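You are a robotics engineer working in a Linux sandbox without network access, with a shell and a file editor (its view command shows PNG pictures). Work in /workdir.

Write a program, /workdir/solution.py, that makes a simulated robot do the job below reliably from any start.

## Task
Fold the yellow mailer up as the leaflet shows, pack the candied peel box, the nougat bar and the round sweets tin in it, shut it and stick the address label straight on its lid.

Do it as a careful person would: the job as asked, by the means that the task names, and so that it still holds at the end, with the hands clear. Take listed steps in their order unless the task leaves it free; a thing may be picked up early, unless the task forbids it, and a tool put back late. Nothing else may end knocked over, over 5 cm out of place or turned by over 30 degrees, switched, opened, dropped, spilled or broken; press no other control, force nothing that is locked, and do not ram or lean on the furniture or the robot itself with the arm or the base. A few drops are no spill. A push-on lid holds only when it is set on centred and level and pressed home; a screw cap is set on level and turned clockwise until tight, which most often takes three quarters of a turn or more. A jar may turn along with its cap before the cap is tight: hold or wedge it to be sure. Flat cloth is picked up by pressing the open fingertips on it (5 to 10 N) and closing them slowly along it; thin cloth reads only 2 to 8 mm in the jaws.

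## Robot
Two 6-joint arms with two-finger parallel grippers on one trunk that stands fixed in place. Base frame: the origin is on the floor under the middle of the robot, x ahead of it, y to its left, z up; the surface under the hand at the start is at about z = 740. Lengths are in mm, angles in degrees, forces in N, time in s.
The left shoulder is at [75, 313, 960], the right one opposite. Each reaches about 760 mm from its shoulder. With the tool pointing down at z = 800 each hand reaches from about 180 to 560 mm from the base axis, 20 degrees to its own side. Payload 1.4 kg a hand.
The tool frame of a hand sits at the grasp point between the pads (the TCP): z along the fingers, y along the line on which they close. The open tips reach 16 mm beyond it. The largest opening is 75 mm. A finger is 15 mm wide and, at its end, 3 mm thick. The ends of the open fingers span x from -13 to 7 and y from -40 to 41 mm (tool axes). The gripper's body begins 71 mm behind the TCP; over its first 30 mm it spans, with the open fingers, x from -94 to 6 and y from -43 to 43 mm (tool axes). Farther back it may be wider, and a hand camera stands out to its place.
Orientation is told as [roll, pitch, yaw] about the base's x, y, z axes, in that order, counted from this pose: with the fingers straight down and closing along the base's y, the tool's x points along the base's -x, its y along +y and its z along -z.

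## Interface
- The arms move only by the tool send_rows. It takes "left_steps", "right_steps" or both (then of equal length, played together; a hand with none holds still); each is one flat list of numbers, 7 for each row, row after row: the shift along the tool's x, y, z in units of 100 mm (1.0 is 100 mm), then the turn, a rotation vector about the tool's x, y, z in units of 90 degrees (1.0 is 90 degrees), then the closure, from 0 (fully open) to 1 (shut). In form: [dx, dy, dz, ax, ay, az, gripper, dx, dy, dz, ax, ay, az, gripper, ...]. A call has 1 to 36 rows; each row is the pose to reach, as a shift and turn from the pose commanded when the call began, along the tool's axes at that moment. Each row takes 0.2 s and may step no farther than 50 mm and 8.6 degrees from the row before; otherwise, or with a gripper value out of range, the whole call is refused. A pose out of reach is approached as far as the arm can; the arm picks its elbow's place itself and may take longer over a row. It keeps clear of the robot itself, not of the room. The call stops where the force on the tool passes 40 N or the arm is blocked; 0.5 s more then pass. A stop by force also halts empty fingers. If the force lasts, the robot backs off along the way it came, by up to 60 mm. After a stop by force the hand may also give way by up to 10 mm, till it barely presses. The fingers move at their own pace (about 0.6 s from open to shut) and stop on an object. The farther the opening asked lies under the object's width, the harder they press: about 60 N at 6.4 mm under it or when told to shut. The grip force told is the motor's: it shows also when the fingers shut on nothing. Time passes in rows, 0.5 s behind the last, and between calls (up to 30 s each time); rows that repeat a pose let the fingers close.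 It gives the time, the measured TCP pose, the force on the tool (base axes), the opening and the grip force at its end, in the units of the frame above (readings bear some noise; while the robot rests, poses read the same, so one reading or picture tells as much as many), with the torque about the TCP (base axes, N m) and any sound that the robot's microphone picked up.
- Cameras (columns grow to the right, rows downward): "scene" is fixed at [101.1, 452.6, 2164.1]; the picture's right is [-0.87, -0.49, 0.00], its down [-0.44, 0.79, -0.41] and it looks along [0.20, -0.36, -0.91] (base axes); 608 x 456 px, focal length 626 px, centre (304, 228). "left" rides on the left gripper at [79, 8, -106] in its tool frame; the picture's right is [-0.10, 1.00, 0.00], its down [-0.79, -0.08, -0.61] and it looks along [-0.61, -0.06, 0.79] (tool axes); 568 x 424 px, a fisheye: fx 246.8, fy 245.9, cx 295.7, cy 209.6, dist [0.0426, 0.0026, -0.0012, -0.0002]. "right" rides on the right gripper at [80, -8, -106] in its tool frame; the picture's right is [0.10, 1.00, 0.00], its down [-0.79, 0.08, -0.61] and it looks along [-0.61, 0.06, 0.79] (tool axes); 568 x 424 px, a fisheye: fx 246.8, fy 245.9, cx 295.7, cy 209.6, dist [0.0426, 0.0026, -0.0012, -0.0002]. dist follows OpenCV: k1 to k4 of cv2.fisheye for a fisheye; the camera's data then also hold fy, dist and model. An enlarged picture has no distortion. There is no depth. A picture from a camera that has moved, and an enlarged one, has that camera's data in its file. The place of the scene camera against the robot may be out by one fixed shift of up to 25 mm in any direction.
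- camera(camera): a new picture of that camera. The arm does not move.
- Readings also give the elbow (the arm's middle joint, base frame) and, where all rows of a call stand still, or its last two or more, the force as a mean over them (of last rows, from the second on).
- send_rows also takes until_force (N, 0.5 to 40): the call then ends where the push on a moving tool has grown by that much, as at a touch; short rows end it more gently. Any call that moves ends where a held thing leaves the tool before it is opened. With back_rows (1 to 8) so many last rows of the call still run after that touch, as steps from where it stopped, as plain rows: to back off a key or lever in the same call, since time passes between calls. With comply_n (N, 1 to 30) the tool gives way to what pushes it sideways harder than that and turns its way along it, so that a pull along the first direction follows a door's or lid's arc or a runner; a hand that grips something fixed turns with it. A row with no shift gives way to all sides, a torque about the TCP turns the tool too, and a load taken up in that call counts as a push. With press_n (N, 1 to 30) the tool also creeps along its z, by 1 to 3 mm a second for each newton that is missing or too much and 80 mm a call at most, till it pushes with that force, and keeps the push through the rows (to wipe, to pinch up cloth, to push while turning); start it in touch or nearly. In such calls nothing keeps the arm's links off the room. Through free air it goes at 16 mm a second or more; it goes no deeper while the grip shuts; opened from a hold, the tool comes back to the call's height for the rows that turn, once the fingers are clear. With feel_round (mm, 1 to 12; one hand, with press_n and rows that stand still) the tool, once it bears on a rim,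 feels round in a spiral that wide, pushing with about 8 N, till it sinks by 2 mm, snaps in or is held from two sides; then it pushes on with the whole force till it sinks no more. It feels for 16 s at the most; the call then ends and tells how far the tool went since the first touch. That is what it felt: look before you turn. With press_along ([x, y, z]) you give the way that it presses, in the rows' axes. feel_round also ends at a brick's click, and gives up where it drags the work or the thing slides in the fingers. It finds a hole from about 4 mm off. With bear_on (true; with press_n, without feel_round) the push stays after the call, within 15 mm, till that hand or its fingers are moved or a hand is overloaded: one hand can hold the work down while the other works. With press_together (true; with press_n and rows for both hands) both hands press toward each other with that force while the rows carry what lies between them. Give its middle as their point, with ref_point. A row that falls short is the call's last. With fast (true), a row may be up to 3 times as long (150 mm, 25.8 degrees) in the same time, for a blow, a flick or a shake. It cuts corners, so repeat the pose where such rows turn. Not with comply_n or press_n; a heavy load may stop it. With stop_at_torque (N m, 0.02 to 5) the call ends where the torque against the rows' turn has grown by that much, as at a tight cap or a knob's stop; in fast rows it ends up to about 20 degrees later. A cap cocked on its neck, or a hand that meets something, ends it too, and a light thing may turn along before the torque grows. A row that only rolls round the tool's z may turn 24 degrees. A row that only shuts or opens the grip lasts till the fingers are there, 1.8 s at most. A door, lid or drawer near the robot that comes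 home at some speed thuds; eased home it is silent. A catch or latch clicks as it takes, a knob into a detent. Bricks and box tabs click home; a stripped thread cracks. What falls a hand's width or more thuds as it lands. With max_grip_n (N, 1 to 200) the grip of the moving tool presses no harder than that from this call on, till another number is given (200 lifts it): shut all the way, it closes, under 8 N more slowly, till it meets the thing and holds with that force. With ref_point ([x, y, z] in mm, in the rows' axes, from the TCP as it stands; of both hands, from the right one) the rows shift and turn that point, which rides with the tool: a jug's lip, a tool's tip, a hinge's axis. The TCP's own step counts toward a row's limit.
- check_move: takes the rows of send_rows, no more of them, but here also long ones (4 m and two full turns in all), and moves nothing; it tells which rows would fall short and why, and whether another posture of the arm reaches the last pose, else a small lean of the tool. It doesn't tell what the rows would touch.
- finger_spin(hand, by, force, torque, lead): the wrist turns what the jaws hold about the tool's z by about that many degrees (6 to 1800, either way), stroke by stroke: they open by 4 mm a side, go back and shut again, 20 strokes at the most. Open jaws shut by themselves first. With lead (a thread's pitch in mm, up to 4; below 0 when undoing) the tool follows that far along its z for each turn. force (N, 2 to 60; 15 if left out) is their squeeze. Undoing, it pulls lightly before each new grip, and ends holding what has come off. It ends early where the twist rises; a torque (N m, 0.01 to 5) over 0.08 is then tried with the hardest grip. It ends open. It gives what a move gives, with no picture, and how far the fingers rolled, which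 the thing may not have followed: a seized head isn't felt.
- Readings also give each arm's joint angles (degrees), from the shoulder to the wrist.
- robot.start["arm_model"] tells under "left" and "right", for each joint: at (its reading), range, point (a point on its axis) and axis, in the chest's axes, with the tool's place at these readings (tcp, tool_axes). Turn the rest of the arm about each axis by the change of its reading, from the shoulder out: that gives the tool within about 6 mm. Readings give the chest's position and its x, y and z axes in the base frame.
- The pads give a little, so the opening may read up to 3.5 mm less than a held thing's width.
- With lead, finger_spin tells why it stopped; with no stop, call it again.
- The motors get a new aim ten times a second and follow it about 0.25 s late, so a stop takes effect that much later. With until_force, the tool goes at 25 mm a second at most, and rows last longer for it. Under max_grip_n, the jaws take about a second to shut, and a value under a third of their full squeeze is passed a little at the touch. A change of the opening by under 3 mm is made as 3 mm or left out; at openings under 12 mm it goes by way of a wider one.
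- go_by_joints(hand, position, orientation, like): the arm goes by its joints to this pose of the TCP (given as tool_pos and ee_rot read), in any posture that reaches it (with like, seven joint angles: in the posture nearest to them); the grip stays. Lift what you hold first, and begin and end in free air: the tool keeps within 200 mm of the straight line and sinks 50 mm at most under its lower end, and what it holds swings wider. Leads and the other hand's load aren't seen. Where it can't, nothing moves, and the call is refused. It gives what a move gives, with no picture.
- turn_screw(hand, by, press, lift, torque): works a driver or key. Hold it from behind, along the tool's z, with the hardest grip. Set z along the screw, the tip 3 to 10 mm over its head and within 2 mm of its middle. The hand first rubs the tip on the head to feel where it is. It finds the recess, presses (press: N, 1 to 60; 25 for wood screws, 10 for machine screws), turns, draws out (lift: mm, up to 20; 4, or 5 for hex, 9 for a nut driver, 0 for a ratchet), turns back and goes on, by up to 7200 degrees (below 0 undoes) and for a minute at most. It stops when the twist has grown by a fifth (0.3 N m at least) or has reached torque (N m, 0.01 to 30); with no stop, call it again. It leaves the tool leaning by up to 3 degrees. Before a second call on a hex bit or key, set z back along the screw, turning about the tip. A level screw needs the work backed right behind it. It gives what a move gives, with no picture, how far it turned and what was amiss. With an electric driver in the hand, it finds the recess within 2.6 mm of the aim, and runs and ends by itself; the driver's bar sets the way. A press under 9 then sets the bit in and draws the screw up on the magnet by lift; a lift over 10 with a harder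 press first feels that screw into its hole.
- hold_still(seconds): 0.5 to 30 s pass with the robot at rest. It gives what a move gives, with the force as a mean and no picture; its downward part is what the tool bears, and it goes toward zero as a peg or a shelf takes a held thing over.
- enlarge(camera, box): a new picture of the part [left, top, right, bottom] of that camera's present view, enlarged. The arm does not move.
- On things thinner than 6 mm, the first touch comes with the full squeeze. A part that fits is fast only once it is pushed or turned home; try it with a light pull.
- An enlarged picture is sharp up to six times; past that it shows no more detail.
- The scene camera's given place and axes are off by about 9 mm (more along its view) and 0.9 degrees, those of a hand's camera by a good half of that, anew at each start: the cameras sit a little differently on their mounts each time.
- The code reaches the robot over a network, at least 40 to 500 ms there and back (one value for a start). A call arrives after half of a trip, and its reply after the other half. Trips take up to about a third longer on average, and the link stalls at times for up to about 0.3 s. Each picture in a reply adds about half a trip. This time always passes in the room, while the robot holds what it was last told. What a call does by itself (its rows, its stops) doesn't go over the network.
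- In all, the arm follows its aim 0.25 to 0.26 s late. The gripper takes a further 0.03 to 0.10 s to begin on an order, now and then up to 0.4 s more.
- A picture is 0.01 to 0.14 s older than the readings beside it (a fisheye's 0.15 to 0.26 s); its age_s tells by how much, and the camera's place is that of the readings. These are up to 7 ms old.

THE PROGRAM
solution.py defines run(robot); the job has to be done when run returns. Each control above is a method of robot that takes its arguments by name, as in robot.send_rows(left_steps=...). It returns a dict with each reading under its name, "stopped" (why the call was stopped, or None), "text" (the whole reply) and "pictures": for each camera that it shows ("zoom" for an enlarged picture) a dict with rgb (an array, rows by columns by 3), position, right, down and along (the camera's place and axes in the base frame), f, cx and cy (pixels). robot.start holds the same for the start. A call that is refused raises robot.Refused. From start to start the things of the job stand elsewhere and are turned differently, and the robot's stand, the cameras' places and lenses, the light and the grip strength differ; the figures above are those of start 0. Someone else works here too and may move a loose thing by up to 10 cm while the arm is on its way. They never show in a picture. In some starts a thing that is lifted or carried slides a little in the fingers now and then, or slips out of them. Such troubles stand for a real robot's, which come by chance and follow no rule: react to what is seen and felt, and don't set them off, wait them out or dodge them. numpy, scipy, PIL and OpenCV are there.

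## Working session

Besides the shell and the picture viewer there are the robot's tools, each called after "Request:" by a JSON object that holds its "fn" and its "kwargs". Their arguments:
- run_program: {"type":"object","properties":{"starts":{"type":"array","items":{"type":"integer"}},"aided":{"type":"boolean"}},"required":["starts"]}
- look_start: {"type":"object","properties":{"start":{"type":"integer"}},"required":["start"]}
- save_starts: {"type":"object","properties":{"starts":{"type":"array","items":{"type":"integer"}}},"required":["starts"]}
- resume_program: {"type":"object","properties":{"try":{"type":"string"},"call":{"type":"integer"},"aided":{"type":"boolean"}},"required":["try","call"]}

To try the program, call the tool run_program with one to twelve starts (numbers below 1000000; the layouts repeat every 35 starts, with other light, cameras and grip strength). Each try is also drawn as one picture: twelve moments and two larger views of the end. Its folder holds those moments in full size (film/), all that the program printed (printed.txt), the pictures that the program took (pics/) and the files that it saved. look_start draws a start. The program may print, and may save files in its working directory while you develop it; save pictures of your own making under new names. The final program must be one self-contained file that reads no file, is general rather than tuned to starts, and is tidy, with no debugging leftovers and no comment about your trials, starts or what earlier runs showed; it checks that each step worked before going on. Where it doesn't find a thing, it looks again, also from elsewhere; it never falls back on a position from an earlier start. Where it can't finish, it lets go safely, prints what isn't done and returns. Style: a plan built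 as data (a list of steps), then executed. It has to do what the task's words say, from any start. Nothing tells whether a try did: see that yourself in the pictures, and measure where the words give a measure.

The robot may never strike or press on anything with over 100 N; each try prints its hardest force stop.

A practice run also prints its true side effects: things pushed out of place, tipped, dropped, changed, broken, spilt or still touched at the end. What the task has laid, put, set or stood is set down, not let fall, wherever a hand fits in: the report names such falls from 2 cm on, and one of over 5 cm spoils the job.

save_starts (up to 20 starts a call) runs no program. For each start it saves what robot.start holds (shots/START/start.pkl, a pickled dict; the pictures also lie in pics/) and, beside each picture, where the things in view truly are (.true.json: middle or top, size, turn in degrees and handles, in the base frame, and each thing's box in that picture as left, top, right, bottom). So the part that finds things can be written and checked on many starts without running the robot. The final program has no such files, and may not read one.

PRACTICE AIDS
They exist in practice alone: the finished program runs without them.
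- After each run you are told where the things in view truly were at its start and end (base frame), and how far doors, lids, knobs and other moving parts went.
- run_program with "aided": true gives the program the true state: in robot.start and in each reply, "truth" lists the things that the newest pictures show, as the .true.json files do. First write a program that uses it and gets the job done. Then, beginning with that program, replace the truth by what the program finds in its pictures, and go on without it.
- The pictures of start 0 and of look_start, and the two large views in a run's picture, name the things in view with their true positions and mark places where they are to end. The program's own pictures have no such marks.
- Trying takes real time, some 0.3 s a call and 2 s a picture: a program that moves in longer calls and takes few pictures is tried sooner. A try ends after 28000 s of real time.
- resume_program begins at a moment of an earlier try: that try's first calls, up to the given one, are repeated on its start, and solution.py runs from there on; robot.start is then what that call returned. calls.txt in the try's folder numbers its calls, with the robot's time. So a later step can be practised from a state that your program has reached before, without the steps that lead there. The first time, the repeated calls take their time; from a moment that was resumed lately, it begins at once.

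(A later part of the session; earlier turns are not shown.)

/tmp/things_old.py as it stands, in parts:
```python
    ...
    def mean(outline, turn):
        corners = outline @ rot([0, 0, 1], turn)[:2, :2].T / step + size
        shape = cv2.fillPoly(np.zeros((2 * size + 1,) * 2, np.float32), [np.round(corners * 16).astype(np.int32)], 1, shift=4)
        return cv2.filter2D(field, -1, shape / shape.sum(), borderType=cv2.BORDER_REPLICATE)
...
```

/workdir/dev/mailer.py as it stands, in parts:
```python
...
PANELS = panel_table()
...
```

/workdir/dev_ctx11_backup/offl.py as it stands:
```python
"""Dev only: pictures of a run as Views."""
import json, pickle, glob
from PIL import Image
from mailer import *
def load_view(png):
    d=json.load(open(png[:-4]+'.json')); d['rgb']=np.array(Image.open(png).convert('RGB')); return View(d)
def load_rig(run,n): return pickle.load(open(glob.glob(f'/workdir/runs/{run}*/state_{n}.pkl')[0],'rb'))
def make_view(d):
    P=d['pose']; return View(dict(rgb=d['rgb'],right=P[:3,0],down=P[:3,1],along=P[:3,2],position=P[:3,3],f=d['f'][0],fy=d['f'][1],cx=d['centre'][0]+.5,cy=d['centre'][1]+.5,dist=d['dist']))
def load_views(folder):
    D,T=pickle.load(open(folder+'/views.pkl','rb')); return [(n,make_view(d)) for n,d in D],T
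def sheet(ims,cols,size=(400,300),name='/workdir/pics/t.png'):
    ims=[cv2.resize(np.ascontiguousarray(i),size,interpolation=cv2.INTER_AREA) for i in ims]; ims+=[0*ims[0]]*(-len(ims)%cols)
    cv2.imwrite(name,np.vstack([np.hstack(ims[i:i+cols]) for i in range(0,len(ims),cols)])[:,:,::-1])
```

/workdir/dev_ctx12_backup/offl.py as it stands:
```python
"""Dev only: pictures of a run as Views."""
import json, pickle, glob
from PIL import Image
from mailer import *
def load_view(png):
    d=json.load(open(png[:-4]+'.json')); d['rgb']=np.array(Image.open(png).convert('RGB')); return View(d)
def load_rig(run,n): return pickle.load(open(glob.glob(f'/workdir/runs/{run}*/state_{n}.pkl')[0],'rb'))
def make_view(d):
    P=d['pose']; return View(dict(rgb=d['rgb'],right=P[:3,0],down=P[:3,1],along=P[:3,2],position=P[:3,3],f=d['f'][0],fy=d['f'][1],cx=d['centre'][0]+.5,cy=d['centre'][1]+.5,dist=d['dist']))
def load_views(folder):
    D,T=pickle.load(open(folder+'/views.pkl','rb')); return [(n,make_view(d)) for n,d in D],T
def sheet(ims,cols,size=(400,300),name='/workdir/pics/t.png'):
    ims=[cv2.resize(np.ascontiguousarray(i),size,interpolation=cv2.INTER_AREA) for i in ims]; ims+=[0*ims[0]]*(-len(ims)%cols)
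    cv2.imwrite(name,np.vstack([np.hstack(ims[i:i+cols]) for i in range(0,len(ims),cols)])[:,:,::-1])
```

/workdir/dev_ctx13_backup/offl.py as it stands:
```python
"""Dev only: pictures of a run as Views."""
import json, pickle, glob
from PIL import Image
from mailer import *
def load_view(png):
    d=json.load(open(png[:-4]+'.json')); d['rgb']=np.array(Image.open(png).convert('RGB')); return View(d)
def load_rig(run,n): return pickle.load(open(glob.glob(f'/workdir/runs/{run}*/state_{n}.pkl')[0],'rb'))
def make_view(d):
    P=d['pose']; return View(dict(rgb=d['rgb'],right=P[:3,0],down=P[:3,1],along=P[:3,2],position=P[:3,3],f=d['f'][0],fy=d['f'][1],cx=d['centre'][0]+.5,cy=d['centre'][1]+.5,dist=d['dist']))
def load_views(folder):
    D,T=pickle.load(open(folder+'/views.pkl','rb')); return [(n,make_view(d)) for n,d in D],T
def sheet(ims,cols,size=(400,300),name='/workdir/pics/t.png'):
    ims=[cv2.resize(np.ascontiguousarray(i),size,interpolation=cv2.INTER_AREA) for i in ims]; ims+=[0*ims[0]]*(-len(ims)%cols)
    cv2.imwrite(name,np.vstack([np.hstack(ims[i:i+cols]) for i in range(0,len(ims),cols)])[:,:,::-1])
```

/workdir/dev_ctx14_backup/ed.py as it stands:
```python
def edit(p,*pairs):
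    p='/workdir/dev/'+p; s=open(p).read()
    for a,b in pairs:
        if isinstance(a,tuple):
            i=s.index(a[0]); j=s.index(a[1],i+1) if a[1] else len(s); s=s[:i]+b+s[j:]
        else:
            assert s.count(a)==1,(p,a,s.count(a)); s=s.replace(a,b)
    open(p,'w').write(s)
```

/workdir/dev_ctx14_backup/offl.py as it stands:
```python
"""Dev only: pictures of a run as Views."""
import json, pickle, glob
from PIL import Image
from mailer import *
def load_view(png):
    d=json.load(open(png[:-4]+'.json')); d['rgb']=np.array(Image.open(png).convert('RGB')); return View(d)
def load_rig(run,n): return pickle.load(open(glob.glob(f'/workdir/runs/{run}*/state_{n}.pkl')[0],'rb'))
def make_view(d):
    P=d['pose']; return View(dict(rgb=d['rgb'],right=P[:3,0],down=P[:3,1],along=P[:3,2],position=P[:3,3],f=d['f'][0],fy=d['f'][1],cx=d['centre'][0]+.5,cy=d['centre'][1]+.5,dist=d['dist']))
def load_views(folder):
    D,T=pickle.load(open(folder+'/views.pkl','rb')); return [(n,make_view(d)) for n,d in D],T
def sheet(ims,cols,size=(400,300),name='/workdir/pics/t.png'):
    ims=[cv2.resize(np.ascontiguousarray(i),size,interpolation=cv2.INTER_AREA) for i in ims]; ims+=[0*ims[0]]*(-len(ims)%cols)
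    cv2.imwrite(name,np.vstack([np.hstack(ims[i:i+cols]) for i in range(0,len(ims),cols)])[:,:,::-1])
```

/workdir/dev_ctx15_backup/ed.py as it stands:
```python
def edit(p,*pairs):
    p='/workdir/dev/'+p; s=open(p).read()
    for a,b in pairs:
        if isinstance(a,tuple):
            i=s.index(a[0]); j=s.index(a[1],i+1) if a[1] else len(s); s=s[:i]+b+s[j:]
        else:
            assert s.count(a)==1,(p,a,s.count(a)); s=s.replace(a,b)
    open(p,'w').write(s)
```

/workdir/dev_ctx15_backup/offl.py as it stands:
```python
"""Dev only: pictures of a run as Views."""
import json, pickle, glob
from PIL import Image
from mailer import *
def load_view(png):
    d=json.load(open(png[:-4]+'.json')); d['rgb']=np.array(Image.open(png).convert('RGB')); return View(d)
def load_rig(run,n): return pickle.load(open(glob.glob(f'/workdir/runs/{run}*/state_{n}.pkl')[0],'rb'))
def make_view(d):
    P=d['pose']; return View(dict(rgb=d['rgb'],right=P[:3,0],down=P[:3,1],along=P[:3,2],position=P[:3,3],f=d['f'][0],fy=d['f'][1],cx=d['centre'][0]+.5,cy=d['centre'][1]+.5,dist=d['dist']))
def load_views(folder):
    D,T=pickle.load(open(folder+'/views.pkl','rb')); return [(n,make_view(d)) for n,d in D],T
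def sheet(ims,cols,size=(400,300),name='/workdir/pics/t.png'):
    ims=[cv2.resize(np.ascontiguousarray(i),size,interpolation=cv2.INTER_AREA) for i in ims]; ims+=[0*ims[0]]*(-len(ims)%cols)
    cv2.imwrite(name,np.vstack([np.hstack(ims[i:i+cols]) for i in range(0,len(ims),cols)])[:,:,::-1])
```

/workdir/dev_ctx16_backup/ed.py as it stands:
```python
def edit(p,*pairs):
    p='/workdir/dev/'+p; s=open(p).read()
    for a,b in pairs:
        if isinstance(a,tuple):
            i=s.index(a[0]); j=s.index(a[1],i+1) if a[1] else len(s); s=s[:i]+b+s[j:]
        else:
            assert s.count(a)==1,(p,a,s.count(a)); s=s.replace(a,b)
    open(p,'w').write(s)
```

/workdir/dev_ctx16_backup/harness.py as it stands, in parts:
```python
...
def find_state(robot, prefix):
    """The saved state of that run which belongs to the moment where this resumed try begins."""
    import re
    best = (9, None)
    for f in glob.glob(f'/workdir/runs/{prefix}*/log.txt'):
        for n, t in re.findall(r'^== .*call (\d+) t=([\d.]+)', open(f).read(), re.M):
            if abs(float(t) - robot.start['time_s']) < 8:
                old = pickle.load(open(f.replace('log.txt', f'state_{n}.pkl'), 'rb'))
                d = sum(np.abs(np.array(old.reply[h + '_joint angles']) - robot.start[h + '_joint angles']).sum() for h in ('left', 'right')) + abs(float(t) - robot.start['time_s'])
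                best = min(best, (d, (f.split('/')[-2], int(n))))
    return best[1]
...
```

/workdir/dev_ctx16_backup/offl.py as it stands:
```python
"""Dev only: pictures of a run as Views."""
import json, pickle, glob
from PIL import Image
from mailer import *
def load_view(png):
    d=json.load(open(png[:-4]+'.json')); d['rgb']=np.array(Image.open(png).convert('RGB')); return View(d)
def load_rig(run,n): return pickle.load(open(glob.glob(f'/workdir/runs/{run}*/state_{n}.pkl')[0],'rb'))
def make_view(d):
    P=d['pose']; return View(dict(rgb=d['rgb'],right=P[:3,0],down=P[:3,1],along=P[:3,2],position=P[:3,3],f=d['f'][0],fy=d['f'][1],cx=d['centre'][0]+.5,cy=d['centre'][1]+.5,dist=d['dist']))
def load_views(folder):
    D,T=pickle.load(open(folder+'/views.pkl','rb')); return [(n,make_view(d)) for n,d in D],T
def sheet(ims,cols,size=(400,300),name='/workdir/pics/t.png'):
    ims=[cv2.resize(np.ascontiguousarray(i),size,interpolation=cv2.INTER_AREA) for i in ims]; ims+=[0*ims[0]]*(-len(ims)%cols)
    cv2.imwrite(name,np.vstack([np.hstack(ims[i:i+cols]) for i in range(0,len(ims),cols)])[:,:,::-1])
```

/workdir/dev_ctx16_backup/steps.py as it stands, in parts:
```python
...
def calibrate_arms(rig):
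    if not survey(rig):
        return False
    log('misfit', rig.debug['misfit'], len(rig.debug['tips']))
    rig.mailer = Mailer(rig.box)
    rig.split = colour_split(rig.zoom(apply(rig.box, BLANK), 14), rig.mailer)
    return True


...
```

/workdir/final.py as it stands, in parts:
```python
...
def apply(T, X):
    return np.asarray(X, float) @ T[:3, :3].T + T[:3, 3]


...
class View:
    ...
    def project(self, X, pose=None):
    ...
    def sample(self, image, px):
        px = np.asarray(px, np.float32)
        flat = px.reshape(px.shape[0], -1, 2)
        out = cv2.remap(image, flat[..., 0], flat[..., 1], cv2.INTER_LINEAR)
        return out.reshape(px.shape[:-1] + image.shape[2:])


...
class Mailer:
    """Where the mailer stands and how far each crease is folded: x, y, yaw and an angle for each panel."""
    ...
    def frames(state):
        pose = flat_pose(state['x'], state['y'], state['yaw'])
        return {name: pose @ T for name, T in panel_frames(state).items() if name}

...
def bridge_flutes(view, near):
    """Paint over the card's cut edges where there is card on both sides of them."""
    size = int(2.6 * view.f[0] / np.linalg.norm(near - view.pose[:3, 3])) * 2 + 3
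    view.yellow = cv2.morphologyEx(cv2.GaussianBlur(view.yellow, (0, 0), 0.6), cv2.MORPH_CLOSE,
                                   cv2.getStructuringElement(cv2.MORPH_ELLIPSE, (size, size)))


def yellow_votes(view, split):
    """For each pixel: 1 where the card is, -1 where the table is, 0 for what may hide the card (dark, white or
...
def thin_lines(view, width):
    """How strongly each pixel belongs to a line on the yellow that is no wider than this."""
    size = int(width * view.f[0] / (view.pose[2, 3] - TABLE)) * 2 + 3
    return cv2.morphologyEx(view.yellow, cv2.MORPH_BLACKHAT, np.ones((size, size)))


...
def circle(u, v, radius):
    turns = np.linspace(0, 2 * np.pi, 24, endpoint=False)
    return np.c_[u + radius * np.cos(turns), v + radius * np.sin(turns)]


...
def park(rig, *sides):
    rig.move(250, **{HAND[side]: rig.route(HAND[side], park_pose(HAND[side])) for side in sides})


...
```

View /workdir/pics/t.png

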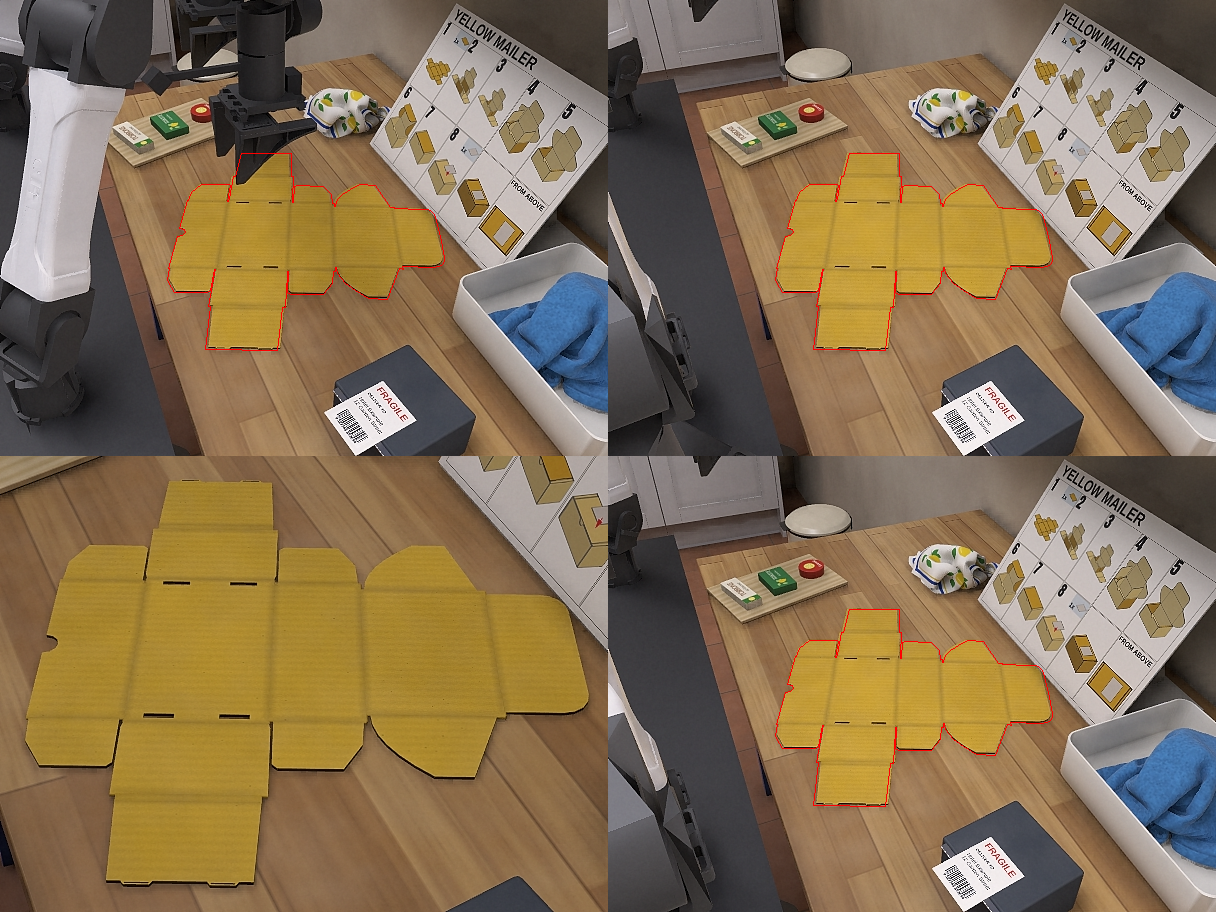

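```bash
cd /workdir && cat > /tmp/a.py <<'E'
import sys; sys.path.insert(0,'dev')
from offl import *
d,state,spans,split,truth=pickle.load(open('runs/091_start123/see_0070.pkl','rb'))
print(state,split)
v=make_view(d)
y0=v.yellow.copy()
bridge_flutes(v,np.array([380,0,740]))
votes=yellow_votes(v,split)
g=lambda a:np.repeat(np.clip(a,0,255).astype(np.uint8)[...,None],3,2)
v2=load_view('runs/091_start123/pics/057_zoom.png')
print(np.percentile(v2.yellow,[5,20,40,50,60,70,80,95]))
sheet([v.rgb,g(y0*255),g(v.yellow*255),g(votes*120+128),v2.rgb,g(v2.yellow*255)],3,(500,400))
E
python3 /tmp/a.py; sed -n 60,140p dev/fold.py
```

```text
{'x': np.float64(356.49883757172097), 'y': np.float64(-31.023699840140143), 'yaw': np.float64(-112.29891856490823)} (np.float32(0.006278364), np.float64(0.0030541871921182266), np.float64(20.65))
[-0.1 -0.  -0.   0.   0.2  0.3  0.3  0.7]
def fly(rig, side, pose, gap, height=60, within=1.5, out=0, via=()):
    """Go through free air to a pose in the mailer's frame, coming in from `height` above it and `out` to the side."""
    travel(rig, side, [*via, moved(pose, side * out, 0, height)], gap)
    rig.reach(110, within, **{HAND[side]: rig.box @ pose})


def leave(rig, side, height=70, out=30):
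    arm = rig.arm[HAND[side]]
    rig.move(120, **{arm.hand: [arm.goal, rigid(p=rig.box[:3, 0] * side * out + UP * height) @ arm.goal]})


def park(rig, *sides):
    rig.move(250, **{HAND[side]: rig.route(HAND[side], park_pose(HAND[side])) for side in sides})


def room(rig, side, poses):
    return min(rig.arm[HAND[side]].margin(rig.box @ T) for T in poses)


def hold_base(rig, side, force=22):
    """Press the base on the table with both fingertips."""
    arm = rig.arm[HAND[side]]
    arm.point = np.array([6, 0, 16.])
    at = lambda z: hand_pose([side * 50, 4, z], [side, 0, 0], side * 35, -7, arm.point)
    fly(rig, side, at(22), 30, 70, 2.5, 0, [moved(at(22), side * 130, -15, 90)])
    go(rig, side, [at(1), Way(at(1), -force * UP)], 30)


def let_go_base(rig, side):
    T = inv(rig.box) @ rig.arm[HAND[side]].goal
    go(rig, side, [T, moved(T, 0, 0, 15), moved(T, side * 40, -5, 90), moved(T, side * 150, -20, 110)], 120)
    park(rig, side)


def hold_flap(rig, side, v=0, force=24):
    """Press the flat side wall on the table, clear of all that the front and back walls sweep."""
    rig.arm[HAND[side]].point = TIP
    at = lambda z: aim([side * 155, v, z], side, 28)
    fly(rig, side, at(28), 0, within=2.5)
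    go(rig, side, [at(3), Way(at(3), -force * UP)], 30)


def slide(rig, path, at, push):
    """Slide the mailer through these poses between the shut fingers of both hands. `at(side, off, z)` is a hand's pose `off` the
    mailer and `z` higher, and `push(side)` its push."""
    def closing_in(side):
        return [at(side, 7, 0), Way(at(side, 7, 0), push(side) * UP), Way(at(side, 0, 0), push(side))]
    travel_both(rig, lambda side: at(side, 9, 90))
    rig.reach(110, 2.5, **both(rig, lambda side: [at(side, 7, 18)]))
    rig.move(28, 1, **both(rig, closing_in))
    note(rig, 'pressed')
    paths = {}
    for side, hand in HAND.items():
        poses = [T @ at(side, 0, 0) for T in (rig.box, between(rig.box, path[0], 0.2), *path)]
        ahead = np.diff([T[:3, 3] for T in poses], axis=0)
        paths[hand] = [Way(T, (T @ inv(at(side, 0, 0)))[:3, :3] @ push(side) + (0.3 - 0.3 * push(side)[2]) * d / max(np.linalg.norm(d), 2))
                       for T, d in zip(poses[1:], ahead)]
    rig.move(45, 2, **paths)
    rig.box = rig.mailer.pose = path[-1]
    note(rig, 'lag')
    rig.move(1, 3, **both(rig, lambda side: [Way(at(side, 0, 0.8), push(side) * [0.4, 0.4, 0])]))
    note(rig, 'slid')
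    rig.move(90, **both(rig, lambda side: [at(side, 5, 1), at(side, 12, 40), at(side, 12, 100)]))
    park(rig, 1, -1)


def within(value, low, high):
    return np.clip(value, low, high) if low < high else (low + high) / 2


def slide_blank(rig, target):
    """Slide the flat blank by two of its inner corners, and keep it within the room for folding on the way."""
    low = min(rig.right + 8, apply(target, BLANK)[:, 1].min())
    far, high = np.maximum([rig.far, rig.left - 8], apply(target, BLANK).max(0)[:2])
    path = [moved(T, min(far - x.max(), 0), within(0, low - y.min(), high - y.max()))
            for T in (between(rig.box, target, t) for t in (0.05, 0.25, 0.5, 0.75, 1)) for x, y, _ in [apply(T, BLANK).T]]

    def corner(way):
        return lambda side, off, z: hand_pose([side * (143.5 + off), way * side * (57.5 + off), z], [side, 0, 0])

    def merit(way):
```

View /workdir/pics/t.png

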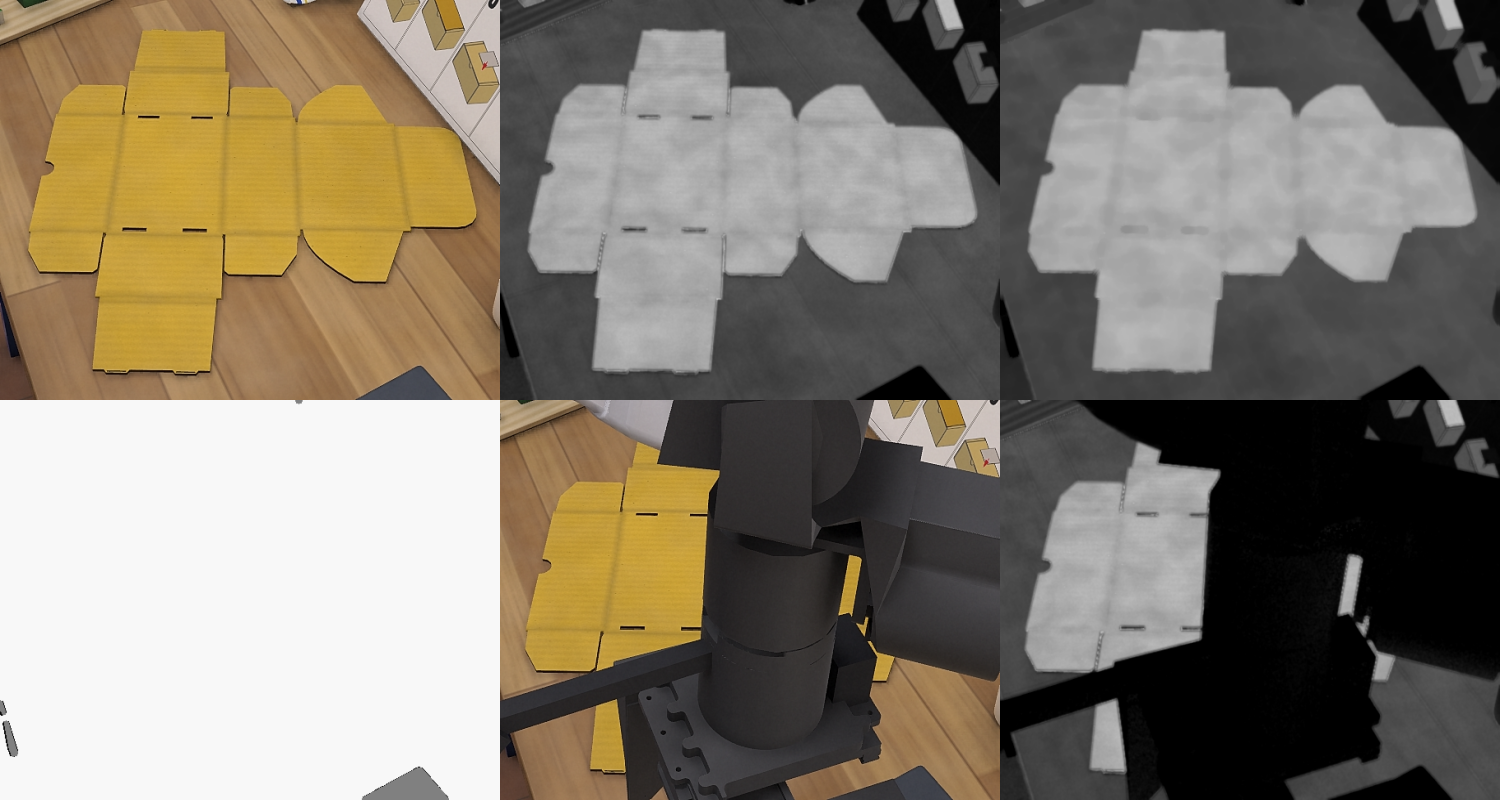

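```bash
cd /workdir && python3 - <<'E'
import sys; sys.path.insert(0,'dev')
from ed import edit
edit('steps.py',("""    rig.mailer = Mailer(rig.box)
    rig.split""","""    park(rig, 1, -1)
    rig.mailer = Mailer(rig.box)
    rig.split"""))
E
grep -n "^ear" runs/091_*/log.txt | awk '{print}' | sed 's/runs\/091_//; s/\/log.txt//' | awk '{printf "%s %s %.3f %.3f\n",$1,$2,$3,$4}' | column -c 200; grep -c FAILED runs/091_*/log.txt; tail -32 runs/091_start135/log.txt | cut -c1-220 | head -16; ls runs/091_start135/pics | tail -8
```

```text
runs/091_start115/log.txt:0
runs/091_start123/log.txt:2
runs/091_start135/log.txt:5
runs/091_start148/log.txt:0
runs/091_start149/log.txt:0
runs/091_start162/log.txt:0
runs/091_start28/log.txt:1
runs/091_start30/log.txt:1
runs/091_start47/log.txt:0
runs/091_start65/log.txt:0
332 bend 80 F 1.5 r:(92,-19,24) e(-5,2,4) L(50,-19) w0.0 f2 | F=88 box=393,18,-89,t0 lI=92 lO=90 lT=89 lbe=90 lfe=90 rfe=92 
333 bend 120 F 1.5 r:(72,-27,22) e(-2,-3,-1) L(49,-19) w0.0 f2 | F=88 box=393,18,-89,t0 lI=92 lO=90 lT=89 lbe=90 lfe=90 rfe=127 
334 bend 158 F 1.5 r:(59,-38,19) e(2,1,-3) L(48,-20) w0.0 f4 | F=88 box=392,18,-89,t0 lI=92 lO=90 lT=89 lbe=90 lfe=90 rfe=163 
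336 ear off r:(174,14,85) e(-1,14,0) L(49,-9) w0.0 f3 | F=88 box=392,18,-89,t0 lI=92 lO=90 lT=89 lbe=90 lfe=90 rI=20 
338 SEE 0.89 x=401 y=10 yaw=-90 F=87 rfe=85 | B=88 F=88 box=392,18,-89,t0 lI=92 lO=90 lT=89 lbe=90 lfe=90 rfe=96
ear rfe 0.076319695 0.07727678
FAILED turn_ear_in
345 bend 40 F 1.5 r:(117,-27,21) e(-1,8,3) L(49,-15) w0.0 f3 | box=393,18,-89,t0 lI=92 lO=90 lT=89 lbe=90 lfe=90 rI=20 rfe=96 
346 bend 80 F 1.5 r:(94,-19,26) e(-3,2,6) L(50,-19) w0.0 f2 | F=88 box=393,17,-89,t0 lI=92 lO=90 lT=89 lbe=90 lfe=90 rfe=96 
347 bend 120 F 1.5 r:(73,-29,23) e(-1,-5,-0) L(49,-19) w0.0 f3 | F=88 box=393,17,-89,t0 lI=91 lO=90 lT=89 lbe=90 lfe=90 rfe=128 
348 bend 158 F 1.5 r:(60,-38,21) e(3,1,-1) L(49,-20) w0.0 f4 | F=88 box=392,17,-89,t0 lI=91 lO=90 lT=89 lbe=90 lfe=90 rfe=163 
350 ear off r:(175,12,86) e(0,12,1) L(49,-10) w0.0 f3 | B=88 F=88 box=392,17,-89,t0 lI=91 lO=90 lT=89 lbe=90 lfe=90 rI=20 
352 SEE 0.89 x=401 y=9 yaw=-90 F=87 rfe=84 | B=88 F=88 box=392,17,-89,t0 lI=91 lO=90 lT=89 lbe=90 lfe=90 rfe=97
ear rfe 0.07175701 0.07984678
FAILED turn_ear_in
357 bend 40 F 1.5 r:(115,-25,20) e(-3,10,2) L(49,-15) w0.0 f3 | box=392,17,-89,t0 lI=91 lO=90 lT=89 lbe=90 lfe=90 rI=20 rfe=97 
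398_zoom.json
398_zoom.png
399_zoom.json
399_zoom.png
411_zoom.json
411_zoom.png
412_zoom.json
412_zoom.pngbash: column: command not found
```

```bash
cd /workdir && grep -h "^ear" runs/091_*/log.txt | awk '{printf "%s %.3f %.3f | ",$2,$3,$4}'; echo; ls runs/091_start135/*.pkl | tail -12 | xargs -n1 basename | tr '\n' ' '; cat > /tmp/a.py <<'E'
import sys; sys.path.insert(0,'dev')
from offl import *
f=sorted(glob.glob('runs/091_start135/see_*.pkl'))[-1]
d,state,spans,split,truth=pickle.load(open(f,'rb'))
print(state)
v=load_view('runs/091_start135/pics/412_zoom.png'); v.pose=d['pose']
im=v.rgb.copy()
ear='rfe'
wall, _, _, outline = PANELS[ear]
edge = np.vstack([np.linspace(outline[5], outline[4], 9)[2:], np.linspace(outline[4], outline[3], 9)[1:]])
edge = np.c_[edge, np.full(len(edge), CARD / 2)]
lines = np.minimum(cv2.GaussianBlur(thin_lines(v, 2.6), (0, 0), 1.2), 0.3)
shifts = np.array([[(x, y, 0)] for x in (-2, 0, 2) for y in (-2, 0, 2)])
def shows(lean, angle):
    points = apply(Mailer.frames({**state, wall: lean, ear: angle})[ear], edge)
    return v.sample(lines, v.project(points + shifts)).mean(1).max(),lean,angle,points
for angles,c in ((range(-8, 41, 4),(255,0,0)), (range(64, 121, 4),(0,0,255))):
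    b=max((shows(l,a) for a in angles for l in range(52,95,3)),key=lambda x:x[0]); print(b[:3])
    for p in v.project(b[3]): cv2.circle(im,tuple(int(x) for x in p),2,c,-1)
g=lambda a:np.repeat(np.clip(a,0,255).astype(np.uint8)[...,None],3,2)
sheet([d['rgb'],im,g(lines*800)],3,(500,450))
E
python3 /tmp/a.py
```

```text
lfe 0.053 0.286 | lbe 0.057 0.249 | rfe 0.056 0.191 | rbe 0.056 0.059 | lfe 0.044 0.292 | lbe 0.062 0.263 | rfe 0.081 0.077 | rfe 0.076 0.077 | rfe 0.072 0.080 | rfe 0.079 0.078 | lfe 0.009 0.015 | lbe 0.040 0.100 | rfe 0.028 0.272 | rbe 0.076 0.273 | lfe 0.058 0.291 | lbe 0.066 0.297 | rfe 0.013 0.012 | rbe 0.034 0.225 | lfe 0.056 0.277 | lbe 0.065 0.291 | rfe 0.018 0.018 | rbe 0.036 0.037 | lfe 0.080 0.274 | lbe 0.105 0.091 | lbe 0.032 0.195 | rfe 0.050 0.152 | rbe 0.144 0.209 | lfe 0.035 0.296 | lbe 0.019 0.131 | rfe 0.025 0.277 | rbe 0.032 0.253 | lfe 0.029 0.293 | lbe 0.020 0.142 | rfe 0.015 0.277 | rbe 0.042 0.239 | lfe 0.058 0.274 | lbe 0.042 0.043 | rfe 0.032 0.271 | rbe 0.033 0.291 | 
state_197.pkl state_208.pkl state_224.pkl state_227.pkl state_243.pkl state_260.pkl state_272.pkl state_313.pkl state_365.pkl state_45.pkl state_61.pkl state_92.pkl {'x': np.float64(400.54550714985214), 'y': np.float64(9.096341436731915), 'yaw': np.float64(-90.20051857089764), 'lI': 90, 'rI': np.float64(20.16580091468682), 'F': np.float64(87.35185022396456), 'B': np.float64(86.52470635745115), 'base': 0, 'lid': np.float64(0.6947187824480654), 'lfe': 90, 'lbe': 90, 'lO': 90, 'lT': 90, 'rfe': np.float64(78.01829681816211)}
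(np.float32(0.07915295), 73, 4)
(np.float32(0.07801482), 73, 120)
```

View /workdir/pics/t.png

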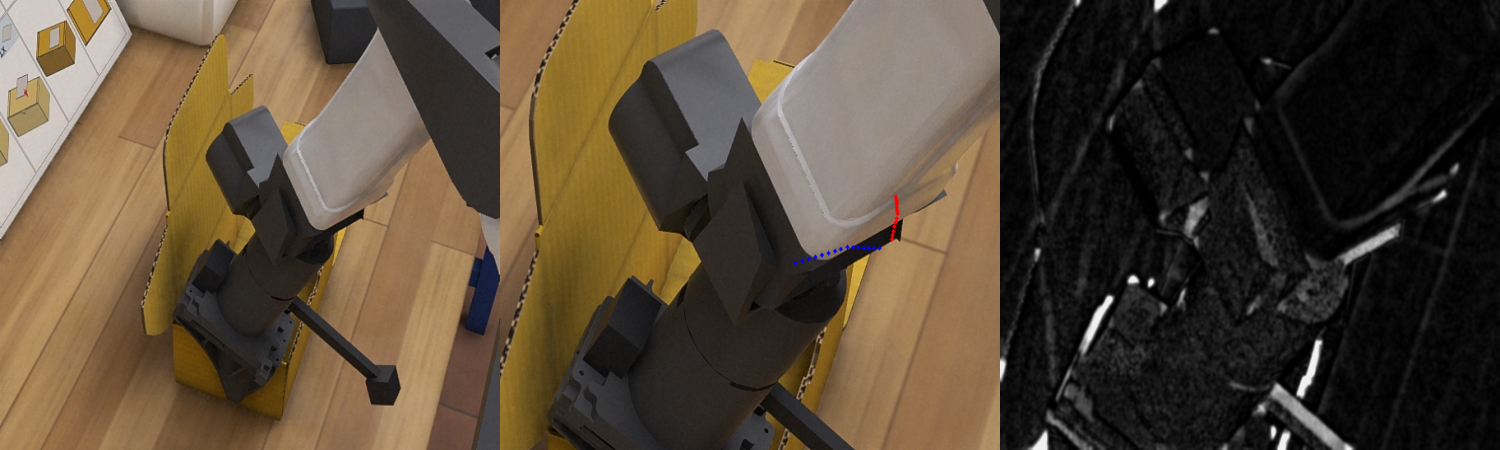

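```bash
cd /workdir && grep -n "thin_lines\|ear_is_in" dev/*.py; sed -n 1,200p dev/lid.py
```

```text
dev/dryall.py:25:    steps.table_edge=lambda *a:(OV[0]-80 if OV else 200); steps.has_card=lambda *a:True; steps.sticks_out=lambda *a:False; label.label_on_lid=lambda rig:setattr(rig,'box',rig.mailer.pose) or rig.box@label.LABEL_PLACE; steps.ear_is_in=lambda *a:True; steps.log=lambda *a:None
dev/lid.py:176:    lines = thin_lines(view, 1.6)
dev/mailer.py:180:def thin_lines(view, width):
dev/mailer.py:186:def ear_is_in(view, state, ear):
dev/mailer.py:191:    lines = np.minimum(cv2.GaussianBlur(thin_lines(view, 2.6), (0, 0), 1.2), 0.3)
dev/steps.py:95:    return ear_is_in(rig.zoom(around(apply(rig.box, [side * 90, 0, 0]), 95, TABLE + 60)), state, ear)
from fold import *

LID_HINGE = np.array([54, 74.35])      # v and z of the lid's crease
LID = 102.6                            # from there to the tuck's crease
LID_PRINT = rectangle(-70.5, 70.5, 132.3, 224.3)


def radial(angle, along, off=0.):
    """A step in v and z: along a panel that leans by this angle toward the robot, and off its outer face."""
    c, s = polar(angle, 1)
    return np.array([off * c - along * s, along * c + off * s])


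def lid_grip_pose(side, back=0.):
    """The jaws on the upright lid, reaching in over a flat wing."""
    return hand_pose([side * 60, 54, 140], [0, 0, 1], side * 66) @ rigid(p=[0, 0, -back])


def has_card(rig, side):
    return 1.2 < rig.arm[HAND[side]].width < 8


def hold_lid(rig, side):
    rig.arm[HAND[side]].point = TIP
    fly(rig, side, lid_grip_pose(side, 85), 50, 40, 3)
    rig.reach(80, 2, **{HAND[side]: rig.box @ lid_grip_pose(side)})
    go(rig, side, [Way(lid_grip_pose(side), gap=0)], 30, 5, max_grip_n=35)


def bend_lid_back(rig, side, angle):
    hinge = rigid(p=[0, *LID_HINGE])
    go(rig, side, [Way(hinge @ rigid(rot([1, 0, 0], -angle)) @ inv(hinge) @ lid_grip_pose(side), (0, 2, 0))], 30)
    rig.wait(12); note(rig, 'bent back')
    go(rig, side, [lid_grip_pose(side)], 30)


def let_go_lid(rig, side):
    go(rig, side, [Way(lid_grip_pose(side), gap=30)], 30, 2)
    go(rig, side, [lid_grip_pose(side, 100)], 100)
    park(rig, side)


def squeeze_flap(rig, side, at, gaps, seconds):
    """With one finger behind the lid and the other on a flap, narrow the jaws and let the fold set."""
    go(rig, side, [Way(at(g), gap=g) for g in np.linspace(*gaps, 4)], 25, 2, max_grip_n=30); note(rig, 'squeezed')
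    rig.wait(seconds); note(rig, 'dwelt', [HAND[side]])


def wing_hand(side, u, v, y):
    """The jaws across the upright lid, reaching in from the side; `y` tells which point between them goes to u and v."""
    return aim([side * u, v, 132], side, 55, 4, 82, [0, side * y, 16])


def fold_wing(rig, side, gap=20, seconds=6):
    arm, wide = rig.arm[HAND[side]], 58
    at = lambda a, off=0.: wing_hand(side, *(np.add([76.6, 54], polar(-a, 41)) + polar(90 - a, 4.5 + off)), -wide / 2 - 1.2)
    arm.point = np.array([0, -side * (wide / 2 + 1.2), 16])
    fly(rig, side, moved(at(0, 14), side * 40), wide, 10, 4, 20)
    rig.reach(90, 2.5, **{arm.hand: rig.box @ at(0, 14)})
    bend(rig, side, at, (0, 0, -side), (0, 30, 60, 90, 125), (0, -2.3, 0))
    squeeze_flap(rig, side, lambda g: wing_hand(side, np.interp(g, [20, 40], [42, 48]), 56.5, g / 2), (40, gap), seconds)
    go(rig, side, [Way(wing_hand(side, u, 60, g / 2), gap=g) for u, g in ((48, 44), (80, 48), (125, 48), (185, 48))], 80); note(rig, 'wing off', [arm.hand])


def tuck_hand(side, v, z, y, lean=0.):
    """The jaws across the lid, reaching down on it; `y` tells which point between them goes to v and z."""
    return hand_pose([-side * 10, v, z], [side, 0, 0], side * 40, lean, [0, -side * y, 16])


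def fold_tuck(rig, side, gap=47, seconds=6, depth=20):
    """Fold the tuck no farther than it needs to get in: it has to spring against the front wall to keep the lid shut."""
    arm, ridge = rig.arm[HAND[side]], LID_HINGE + [0, LID]
    wide = 60
    at = lambda a, off=0.: tuck_hand(side, *ridge + radial(a, np.interp(a, [50, 100], [52, 46]), 4 + off), -wide / 2 - 1.2, np.interp(a, [0, 60], [-3, 0]))
    arm.point = np.array([0, side * (wide / 2 + 1.2), 16])
    fly(rig, side, at(0, 14), wide, 5, 2.5, 100)
    bend(rig, side, at, (1, 0, 0), (0, 25, 50, 75, 102), (0, -3.5, 0))
    squeeze_flap(rig, side, lambda g: tuck_hand(side, 56.5, ridge[1] - depth, g / 2), (gap + 6, gap), seconds)
    go(rig, side, [Way(tuck_hand(side, 60, z, g / 2), gap=g) for z, g in ((160, 54), (185, 54), (228, 54))], 80)
    leave(rig, side, 0, 150); note(rig, 'tuck off', [arm.hand])


def sticks_out(rig, flap, angle):
    """Whether there is card where only this flap would be if it lay flat, rather than folded to that angle."""
    box = rig.mailer
    flat, folded = {**box.state, flap: 0}, {**box.state, flap: angle}
    view = rig.zoom(np.vstack(box.corners(flat)))
    beyond = box.silhouette(view, flat) > cv2.dilate(box.silhouette(view, folded), np.ones((15, 15)))
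    votes = yellow_votes(view, rig.split)[beyond]
    log('sticks', flap, np.sum(votes > 0), np.sum(votes < 0))
    return np.sum(votes > 0) > 2 * np.sum(votes < 0) + 150


def front_grip_pose(side, back=0.):
    return hand_pose([side * (18 + back / 3), -54, 36 + back], [side, 0, 0], side * 25, -min(back / 3, 12))


def hold_front(rig, side):
    """Grip the front wall and hold the box down by it."""
    rig.arm[HAND[side]].point = TIP
    fly(rig, side, front_grip_pose(side, 50), 24, 5, 1.5, 60, [moved(front_grip_pose(side, 50), side * 140, -15, 30)])
    go(rig, side, [front_grip_pose(side, 30), front_grip_pose(side)], 70, 1)
    go(rig, side, [Way(front_grip_pose(side), gap=0)], 30, 5, max_grip_n=30)
    go(rig, side, [Way(front_grip_pose(side), -8 * UP)], 30)


def let_go_front(rig, side):
    go(rig, side, [front_grip_pose(side)], 30)
    go(rig, side, [Way(front_grip_pose(side), gap=24)], 30, 2)
    go(rig, side, [front_grip_pose(side, 30), front_grip_pose(side, 55), moved(front_grip_pose(side, 60), side * 130, -15, 10)], 100)
    park(rig, side)


def wall_top_pose(side, z):
    return aim([side * 83.5, -5, z], side, 38)


def hold_wall_top(rig, side):
    """Hold the box down with the shut fingertips on a side wall, outside of all that the lid sweeps."""
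    rig.arm[HAND[side]].point = TIP
    fly(rig, side, wall_top_pose(side, 90), 0, 15, 1, 50)
    go(rig, side, [wall_top_pose(side, 77), Way(wall_top_pose(side, 77), (-side * 2.5, 0, -20))], 30)


def lid_way(side, lid, tuck=None, along=70, off=0., gap=OPEN, lean=0., push=0.):
    """One fingertip on the lid at this angle; the other, if an angle is given for the tuck, holds the tuck in."""
    rear, force = LID_HINGE + radial(lid, along, 1.35 + off), radial(lid, 0, -push)
    if tuck:
        span = rear - (LID_HINGE + radial(lid, LID) + radial(lid + tuck, 36, 1.35))
        gap, lean = np.linalg.norm(span), -np.degrees(np.arctan2(span[1], span[0]))
        force = force + radial(lid + tuck, 0, (70 - tuck) / 15)
    return Way(hand_pose([-side * 5, *rear], [side, 0, 0], side * 30, lean, [6, -side * gap / 2, 16]), (0, *force), gap)


def tip_lid(rig, side, top=62):
    """Bend the lid forward with the shut fingers, so that it stays about half open."""
    arm = rig.arm[HAND[side]]
    arm.point = np.array([6, 0, 16.])
    at = lambda a, off=3., along=84: lid_way(side, a, None, along, off, 0, np.interp(a, [0, 30], [0, -8])).pose
    fly(rig, side, at(0, 16, 120), 0, 0, 3, 110)
    rig.reach(90, 2.5, **{arm.hand: rig.box @ at(0, 16)})
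    bend(rig, side, at, (1, 0, 0), (0, 20, 42, top), (0, -2, 0))
    rig.wait(2); note(rig, 'tipped')
    go(rig, side, [at(45), at(32), raised(at(30), 30)], 80); note(rig, 'off')


def shut_lid(rig, side, tuck=120):
    arm = rig.arm[HAND[side]]
    arm.point = np.array([6, 0, 16.])
    way = lambda *a, **k: lid_way(side, *a, **k)
    travel(rig, side, [raised(way(34, off=6).pose, 50)], OPEN)
    rig.reach(80, 2, **{arm.hand: rig.box @ way(34, off=6).pose}); note(rig, 'astride')
    go(rig, side, [way(34, gap=60, lean=-3), way(34, 102), way(35, tuck, push=0.8)], 30, 3); note(rig, 'pinched')
    for a in (44, 53, 62):
        go(rig, side, [way(a, tuck, push=(a - 22) / 16)], 40, 2); note(rig, f'lid {a}')
    for a, gap, lean in ((70, 42, -27), (77, 50, -17), (84, 60, -8), (90, 70, -3)):
        go(rig, side, [way(a, gap=gap, lean=lean, push=3.2)], 40, 2); note(rig, f'lid {a}')
    go(rig, side, [way(90, gap=70, lean=-3), raised(way(90, gap=70).pose, 70)], 50)


def presser_pose(side, u, v, z):
    return hand_pose([u, v, z], [side, 0, 0], side * 22, 0)


def press_lid_home(rig, side, force=10):
    at = lambda z: presser_pose(side, 0, -39, 75.7 + z)
    rig.arm[HAND[side]].point = TIP
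    fly(rig, side, at(42), 0, 30, 1.5, 60)
    go(rig, side, [at(22), Way(at(0), -2 * UP), Way(at(0), -force * UP)], 30, 4)
    rig.wait(12); note(rig, 'pressed', [HAND[side]])
    go(rig, side, [Way(at(0), -2 * UP), at(10), at(45)], 40)


def printed_lid(view, state):
    """The mailer's state with the lid's angle and the place at which the frame printed on the lid lies best on the picture."""
    lines = thin_lines(view, 1.6)
    points = np.pad(edge_samples(LID_PRINT, 6.)[0], ((0, 0), (0, 1)))
    shifts = np.array([(x, y, 0) for x in np.arange(-4, 4.1, 0.8) for y in np.arange(-4, 4.1, 0.8)])
    fits = []
    for lid in range(30, 93, 2):
        for yaw in state['yaw'] + np.arange(-2, 2.1, 0.8):
            at = apply(Mailer.frames({**state, 'B': 90.5, 'lid': lid, 'yaw': yaw})['lid'], points)
            scores = view.sample(lines, view.project(at + shifts[:, None])).mean(1)
            fits.append((scores.max(), lid, yaw, *shifts[scores.argmax(), :2]))
    score, lid, yaw, x, y = max(fits)
    log('lid', round(score, 2), lid, x.round(1), y.round(1), (yaw - state['yaw']).round(1))
    return {**state, 'lid': lid, 'yaw': yaw, 'x': state['x'] + x, 'y': state['y'] + y} if score > 0.2 else state


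def see_lid(rig, angle, span):
    see(rig, lid=(angle, span))
    rig.mailer.state = printed_lid(rig.zoom(np.vstack(rig.mailer.corners(rig.mailer.state)), 6), rig.mailer.state)
    rig.box = rig.mailer.pose
    return rig.mailer.state['lid']
```

```bash
cd /workdir && grep -n -B12 -A25 "FAILED" runs/091_start30/log.txt | cut -c1-200
```

```text
147-314 press 29 9.4 0.0 r:(86,-42,74) e(2,-1,-3) L(-0,-27) w9.2 f28 | box=394,11,-90,t0 lI=88 lO=90 lT=92 lbe=90 lfe=90 rI=98 rO=90 rT=82 rbe=90 rfe=90 
148-315 press 31 13 0.0 r:(84,-42,73) e(-1,-1,-4) L(-0,-27) w12.9 f30 | box=394,11,-90,t0 lI=88 lO=90 lT=92 lbe=90 lfe=90 rI=90 rO=90 rT=90 rbe=90 rfe=90 
149-316 press 3 None 0.0 r:(83,-41,75) e(-2,-0,-2) L(0,-27) w13.2 f2 | box=394,11,-90,t0 lI=88 lO=90 lT=92 lbe=90 lfe=90 rI=90 rO=90 rT=90 rbe=90 rfe=90 
150-== 16 roll and lock the right side wall call 326 t=781.0 box=384,20,-90,t0 lO=90 lT=90 lfe=90
151-327 SEE 0.97 x=391 y=19 yaw=-91 lid=-3 lW=-1 rW=-0 | box=384,20,-90,t0 lO=90 lT=90 lfe=90
152-== 17 set the lid upright call 327 t=781.0 box=384,20,-90,t0 lO=90 lT=90 lfe=90
153-330 THING find scene ts tin 0.94 337,254,766,-62 | 327,258,749-766,y-61,t0
154-334 THING hover ts tin 0.92 339,252,761,-64 | 327,258,749-766,y-61,t0
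155-337 THING hover ts tin 0.83 339,249,762,-65 | 327,258,749-766,y-61,t0
156-338 down l:(1,4,10) e(1,4,8) L(28,-1) w74.2 f20 | B=89 F=89 box=384,20,-90,t0 lI=90 lO=90 lT=90 lbe=90 lfe=90 327,258,749-766,y-61,t0
157-340 shut l:(1,1,6) e(1,1,-0) L(28,0) w52.1 f0 | B=89 F=89 box=384,20,-90,t0 lI=90 lO=90 lT=90 lbe=90 lfe=90 324,258,749-766,y-61,t0
158-   !341 send_rows stopped in row 7 (left hand): the held thing left the tool; the commanded pose is now the measured one []
159:FAILED pack
160-345 THING find scene ts tin 0.94 343,254,759,-63 | 331,258,749-766,y-61,t0
161-349 THING hover ts tin 0.92 343,249,760,-64 | 331,258,749-766,y-61,t0
162-353 THING hover ts tin 0.86 344,248,761,-65 | 331,258,749-766,y-61,t0
163-354 down l:(2,4,12) e(2,4,10) L(28,-1) w74.2 f18 | B=89 F=89 box=384,20,-90,t0 lI=90 lO=90 lT=90 lbe=90 lfe=90 331,258,749-766,y-61,t0
164-356 shut l:(-0,-1,7) e(0,-1,0) L(28,0) w52.1 f1 | B=89 F=89 box=384,20,-90,t0 lI=90 lO=90 lT=90 lbe=90 lfe=90 329,258,749-766,y-62,t0
165-359 SEE 0.97 x=391 y=19 yaw=-91 | F=89 box=384,20,-90,t0 lI=90 lO=90 lT=90 lbe=90 lfe=90
166-363 over l:(33,-8,94) e(-1,-0,-2) L(-8,-28) w52.1 f3 | B=89 F=89 box=384,20,-90,t0 lT=90 rI=90 rO=90 rT=89 rbe=90 rfe=90 369,-13,821-847,y17,t8
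167-365 set l:(35,-3,12) e(1,2,1) L(-8,-28) w52.5 f6 | B=89 F=89 box=384,20,-90,t0 lI=90 lO=90 lfe=90 rI=90 rO=90 rT=89 rbe=90 rfe=90 371,-13,743-763,y18,t3
168-367 open l:(37,-4,12) e(3,1,-0) L(-9,-29) w60.4 f2 | B=89 F=89 box=383,20,-90,t0 lI=90 lO=90 lfe=90 rI=90 rO=90 rT=89 rbe=90 rfe=90 371,-14,743-760,y18,t0
169-372 SEE 0.92 x=391 y=15 yaw=-90 | box=383,20,-90,t0 lI=90 lO=90 lT=90 lfe=90
170-373 THING packed ts tin 0.84 377,-17,763,17 | 371,-14,743-760,y18,t0
171-== 18 pack the round sweets tin call 373 t=877.3 box=383,20,-90,t0 lI=90 lO=90 lT=90 lfe=90
172-376 THING find scene el box 0.91 408,291,766,-66 | 397,297,749-766,y-65,t0
173-380 THING hover el box 0.91 410,289,759,-66 | 397,297,749-766,y-65,t0
174-384 THING hover el box 0.88 412,285,759,-65 | 397,297,749-766,y-65,t0
175-385 down l:(15,4,12) e(3,4,9) L(27,-0) w71.6 f16 | B=89 F=89 box=383,20,-90,t0 lI=90 lO=90 lT=90 lbe=90 lfe=90 397,297,749-766,y-65,t0
176-387 shut l:(13,-4,9) e(1,-4,2) L(28,1) w49.2 f2 | B=89 F=89 box=383,20,-90,t0 lI=90 lO=90 lT=90 lbe=90 lfe=90 399,298,749-766,y-65,t0
177-390 SEE 0.92 x=391 y=15 yaw=-90 | F=89 box=383,20,-90,t0 lI=90 lO=90 lT=90 lbe=90 lfe=90
178-393 over l:(-28,-8,96) e(-0,-0,-0) L(2,-28) w49.2 f3 | B=89 F=89 box=383,20,-90,t0 lI=90 lO=90 lT=90 lbe=90 lfe=90 rT=89 380,45,824-843,y1,t2
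179-395 set l:(-27,-2,14) e(1,0,6) L(2,-28) w49.2 f7 | B=89 F=89 box=383,20,-90,t0 lI=90 lO=90 lT=90 lbe=90 lfe=90 rI=90 rO=90 rfe=90 386,47,743-760,y0,t0
180-397 open l:(-27,-2,14) e(1,-0,-0) L(2,-28) w57.1 f3 | B=89 F=89 box=383,20,-90,t0 lI=90 lO=90 lT=90 lbe=90 lfe=90 rI=90 rO=90 rfe=90 386,47,743-760,y0,t0
181-402 SEE 0.91 x=391 y=15 yaw=-90 | box=383,20,-90,t0 lI=90 lO=90 lT=90 lfe=90
182-403 THING packed el box 0.77 394,43,760,-0 | 386,47,743-760,y0,t0
183-== 19 pack the candied peel box call 403 t=933.7 box=383,20,-90,t0 lI=90 lO=90 lT=90 lfe=90
184-406 THING find scene at bar 0.89 478,328,766,-59 | 467,336,749-766,y-58,t0
```

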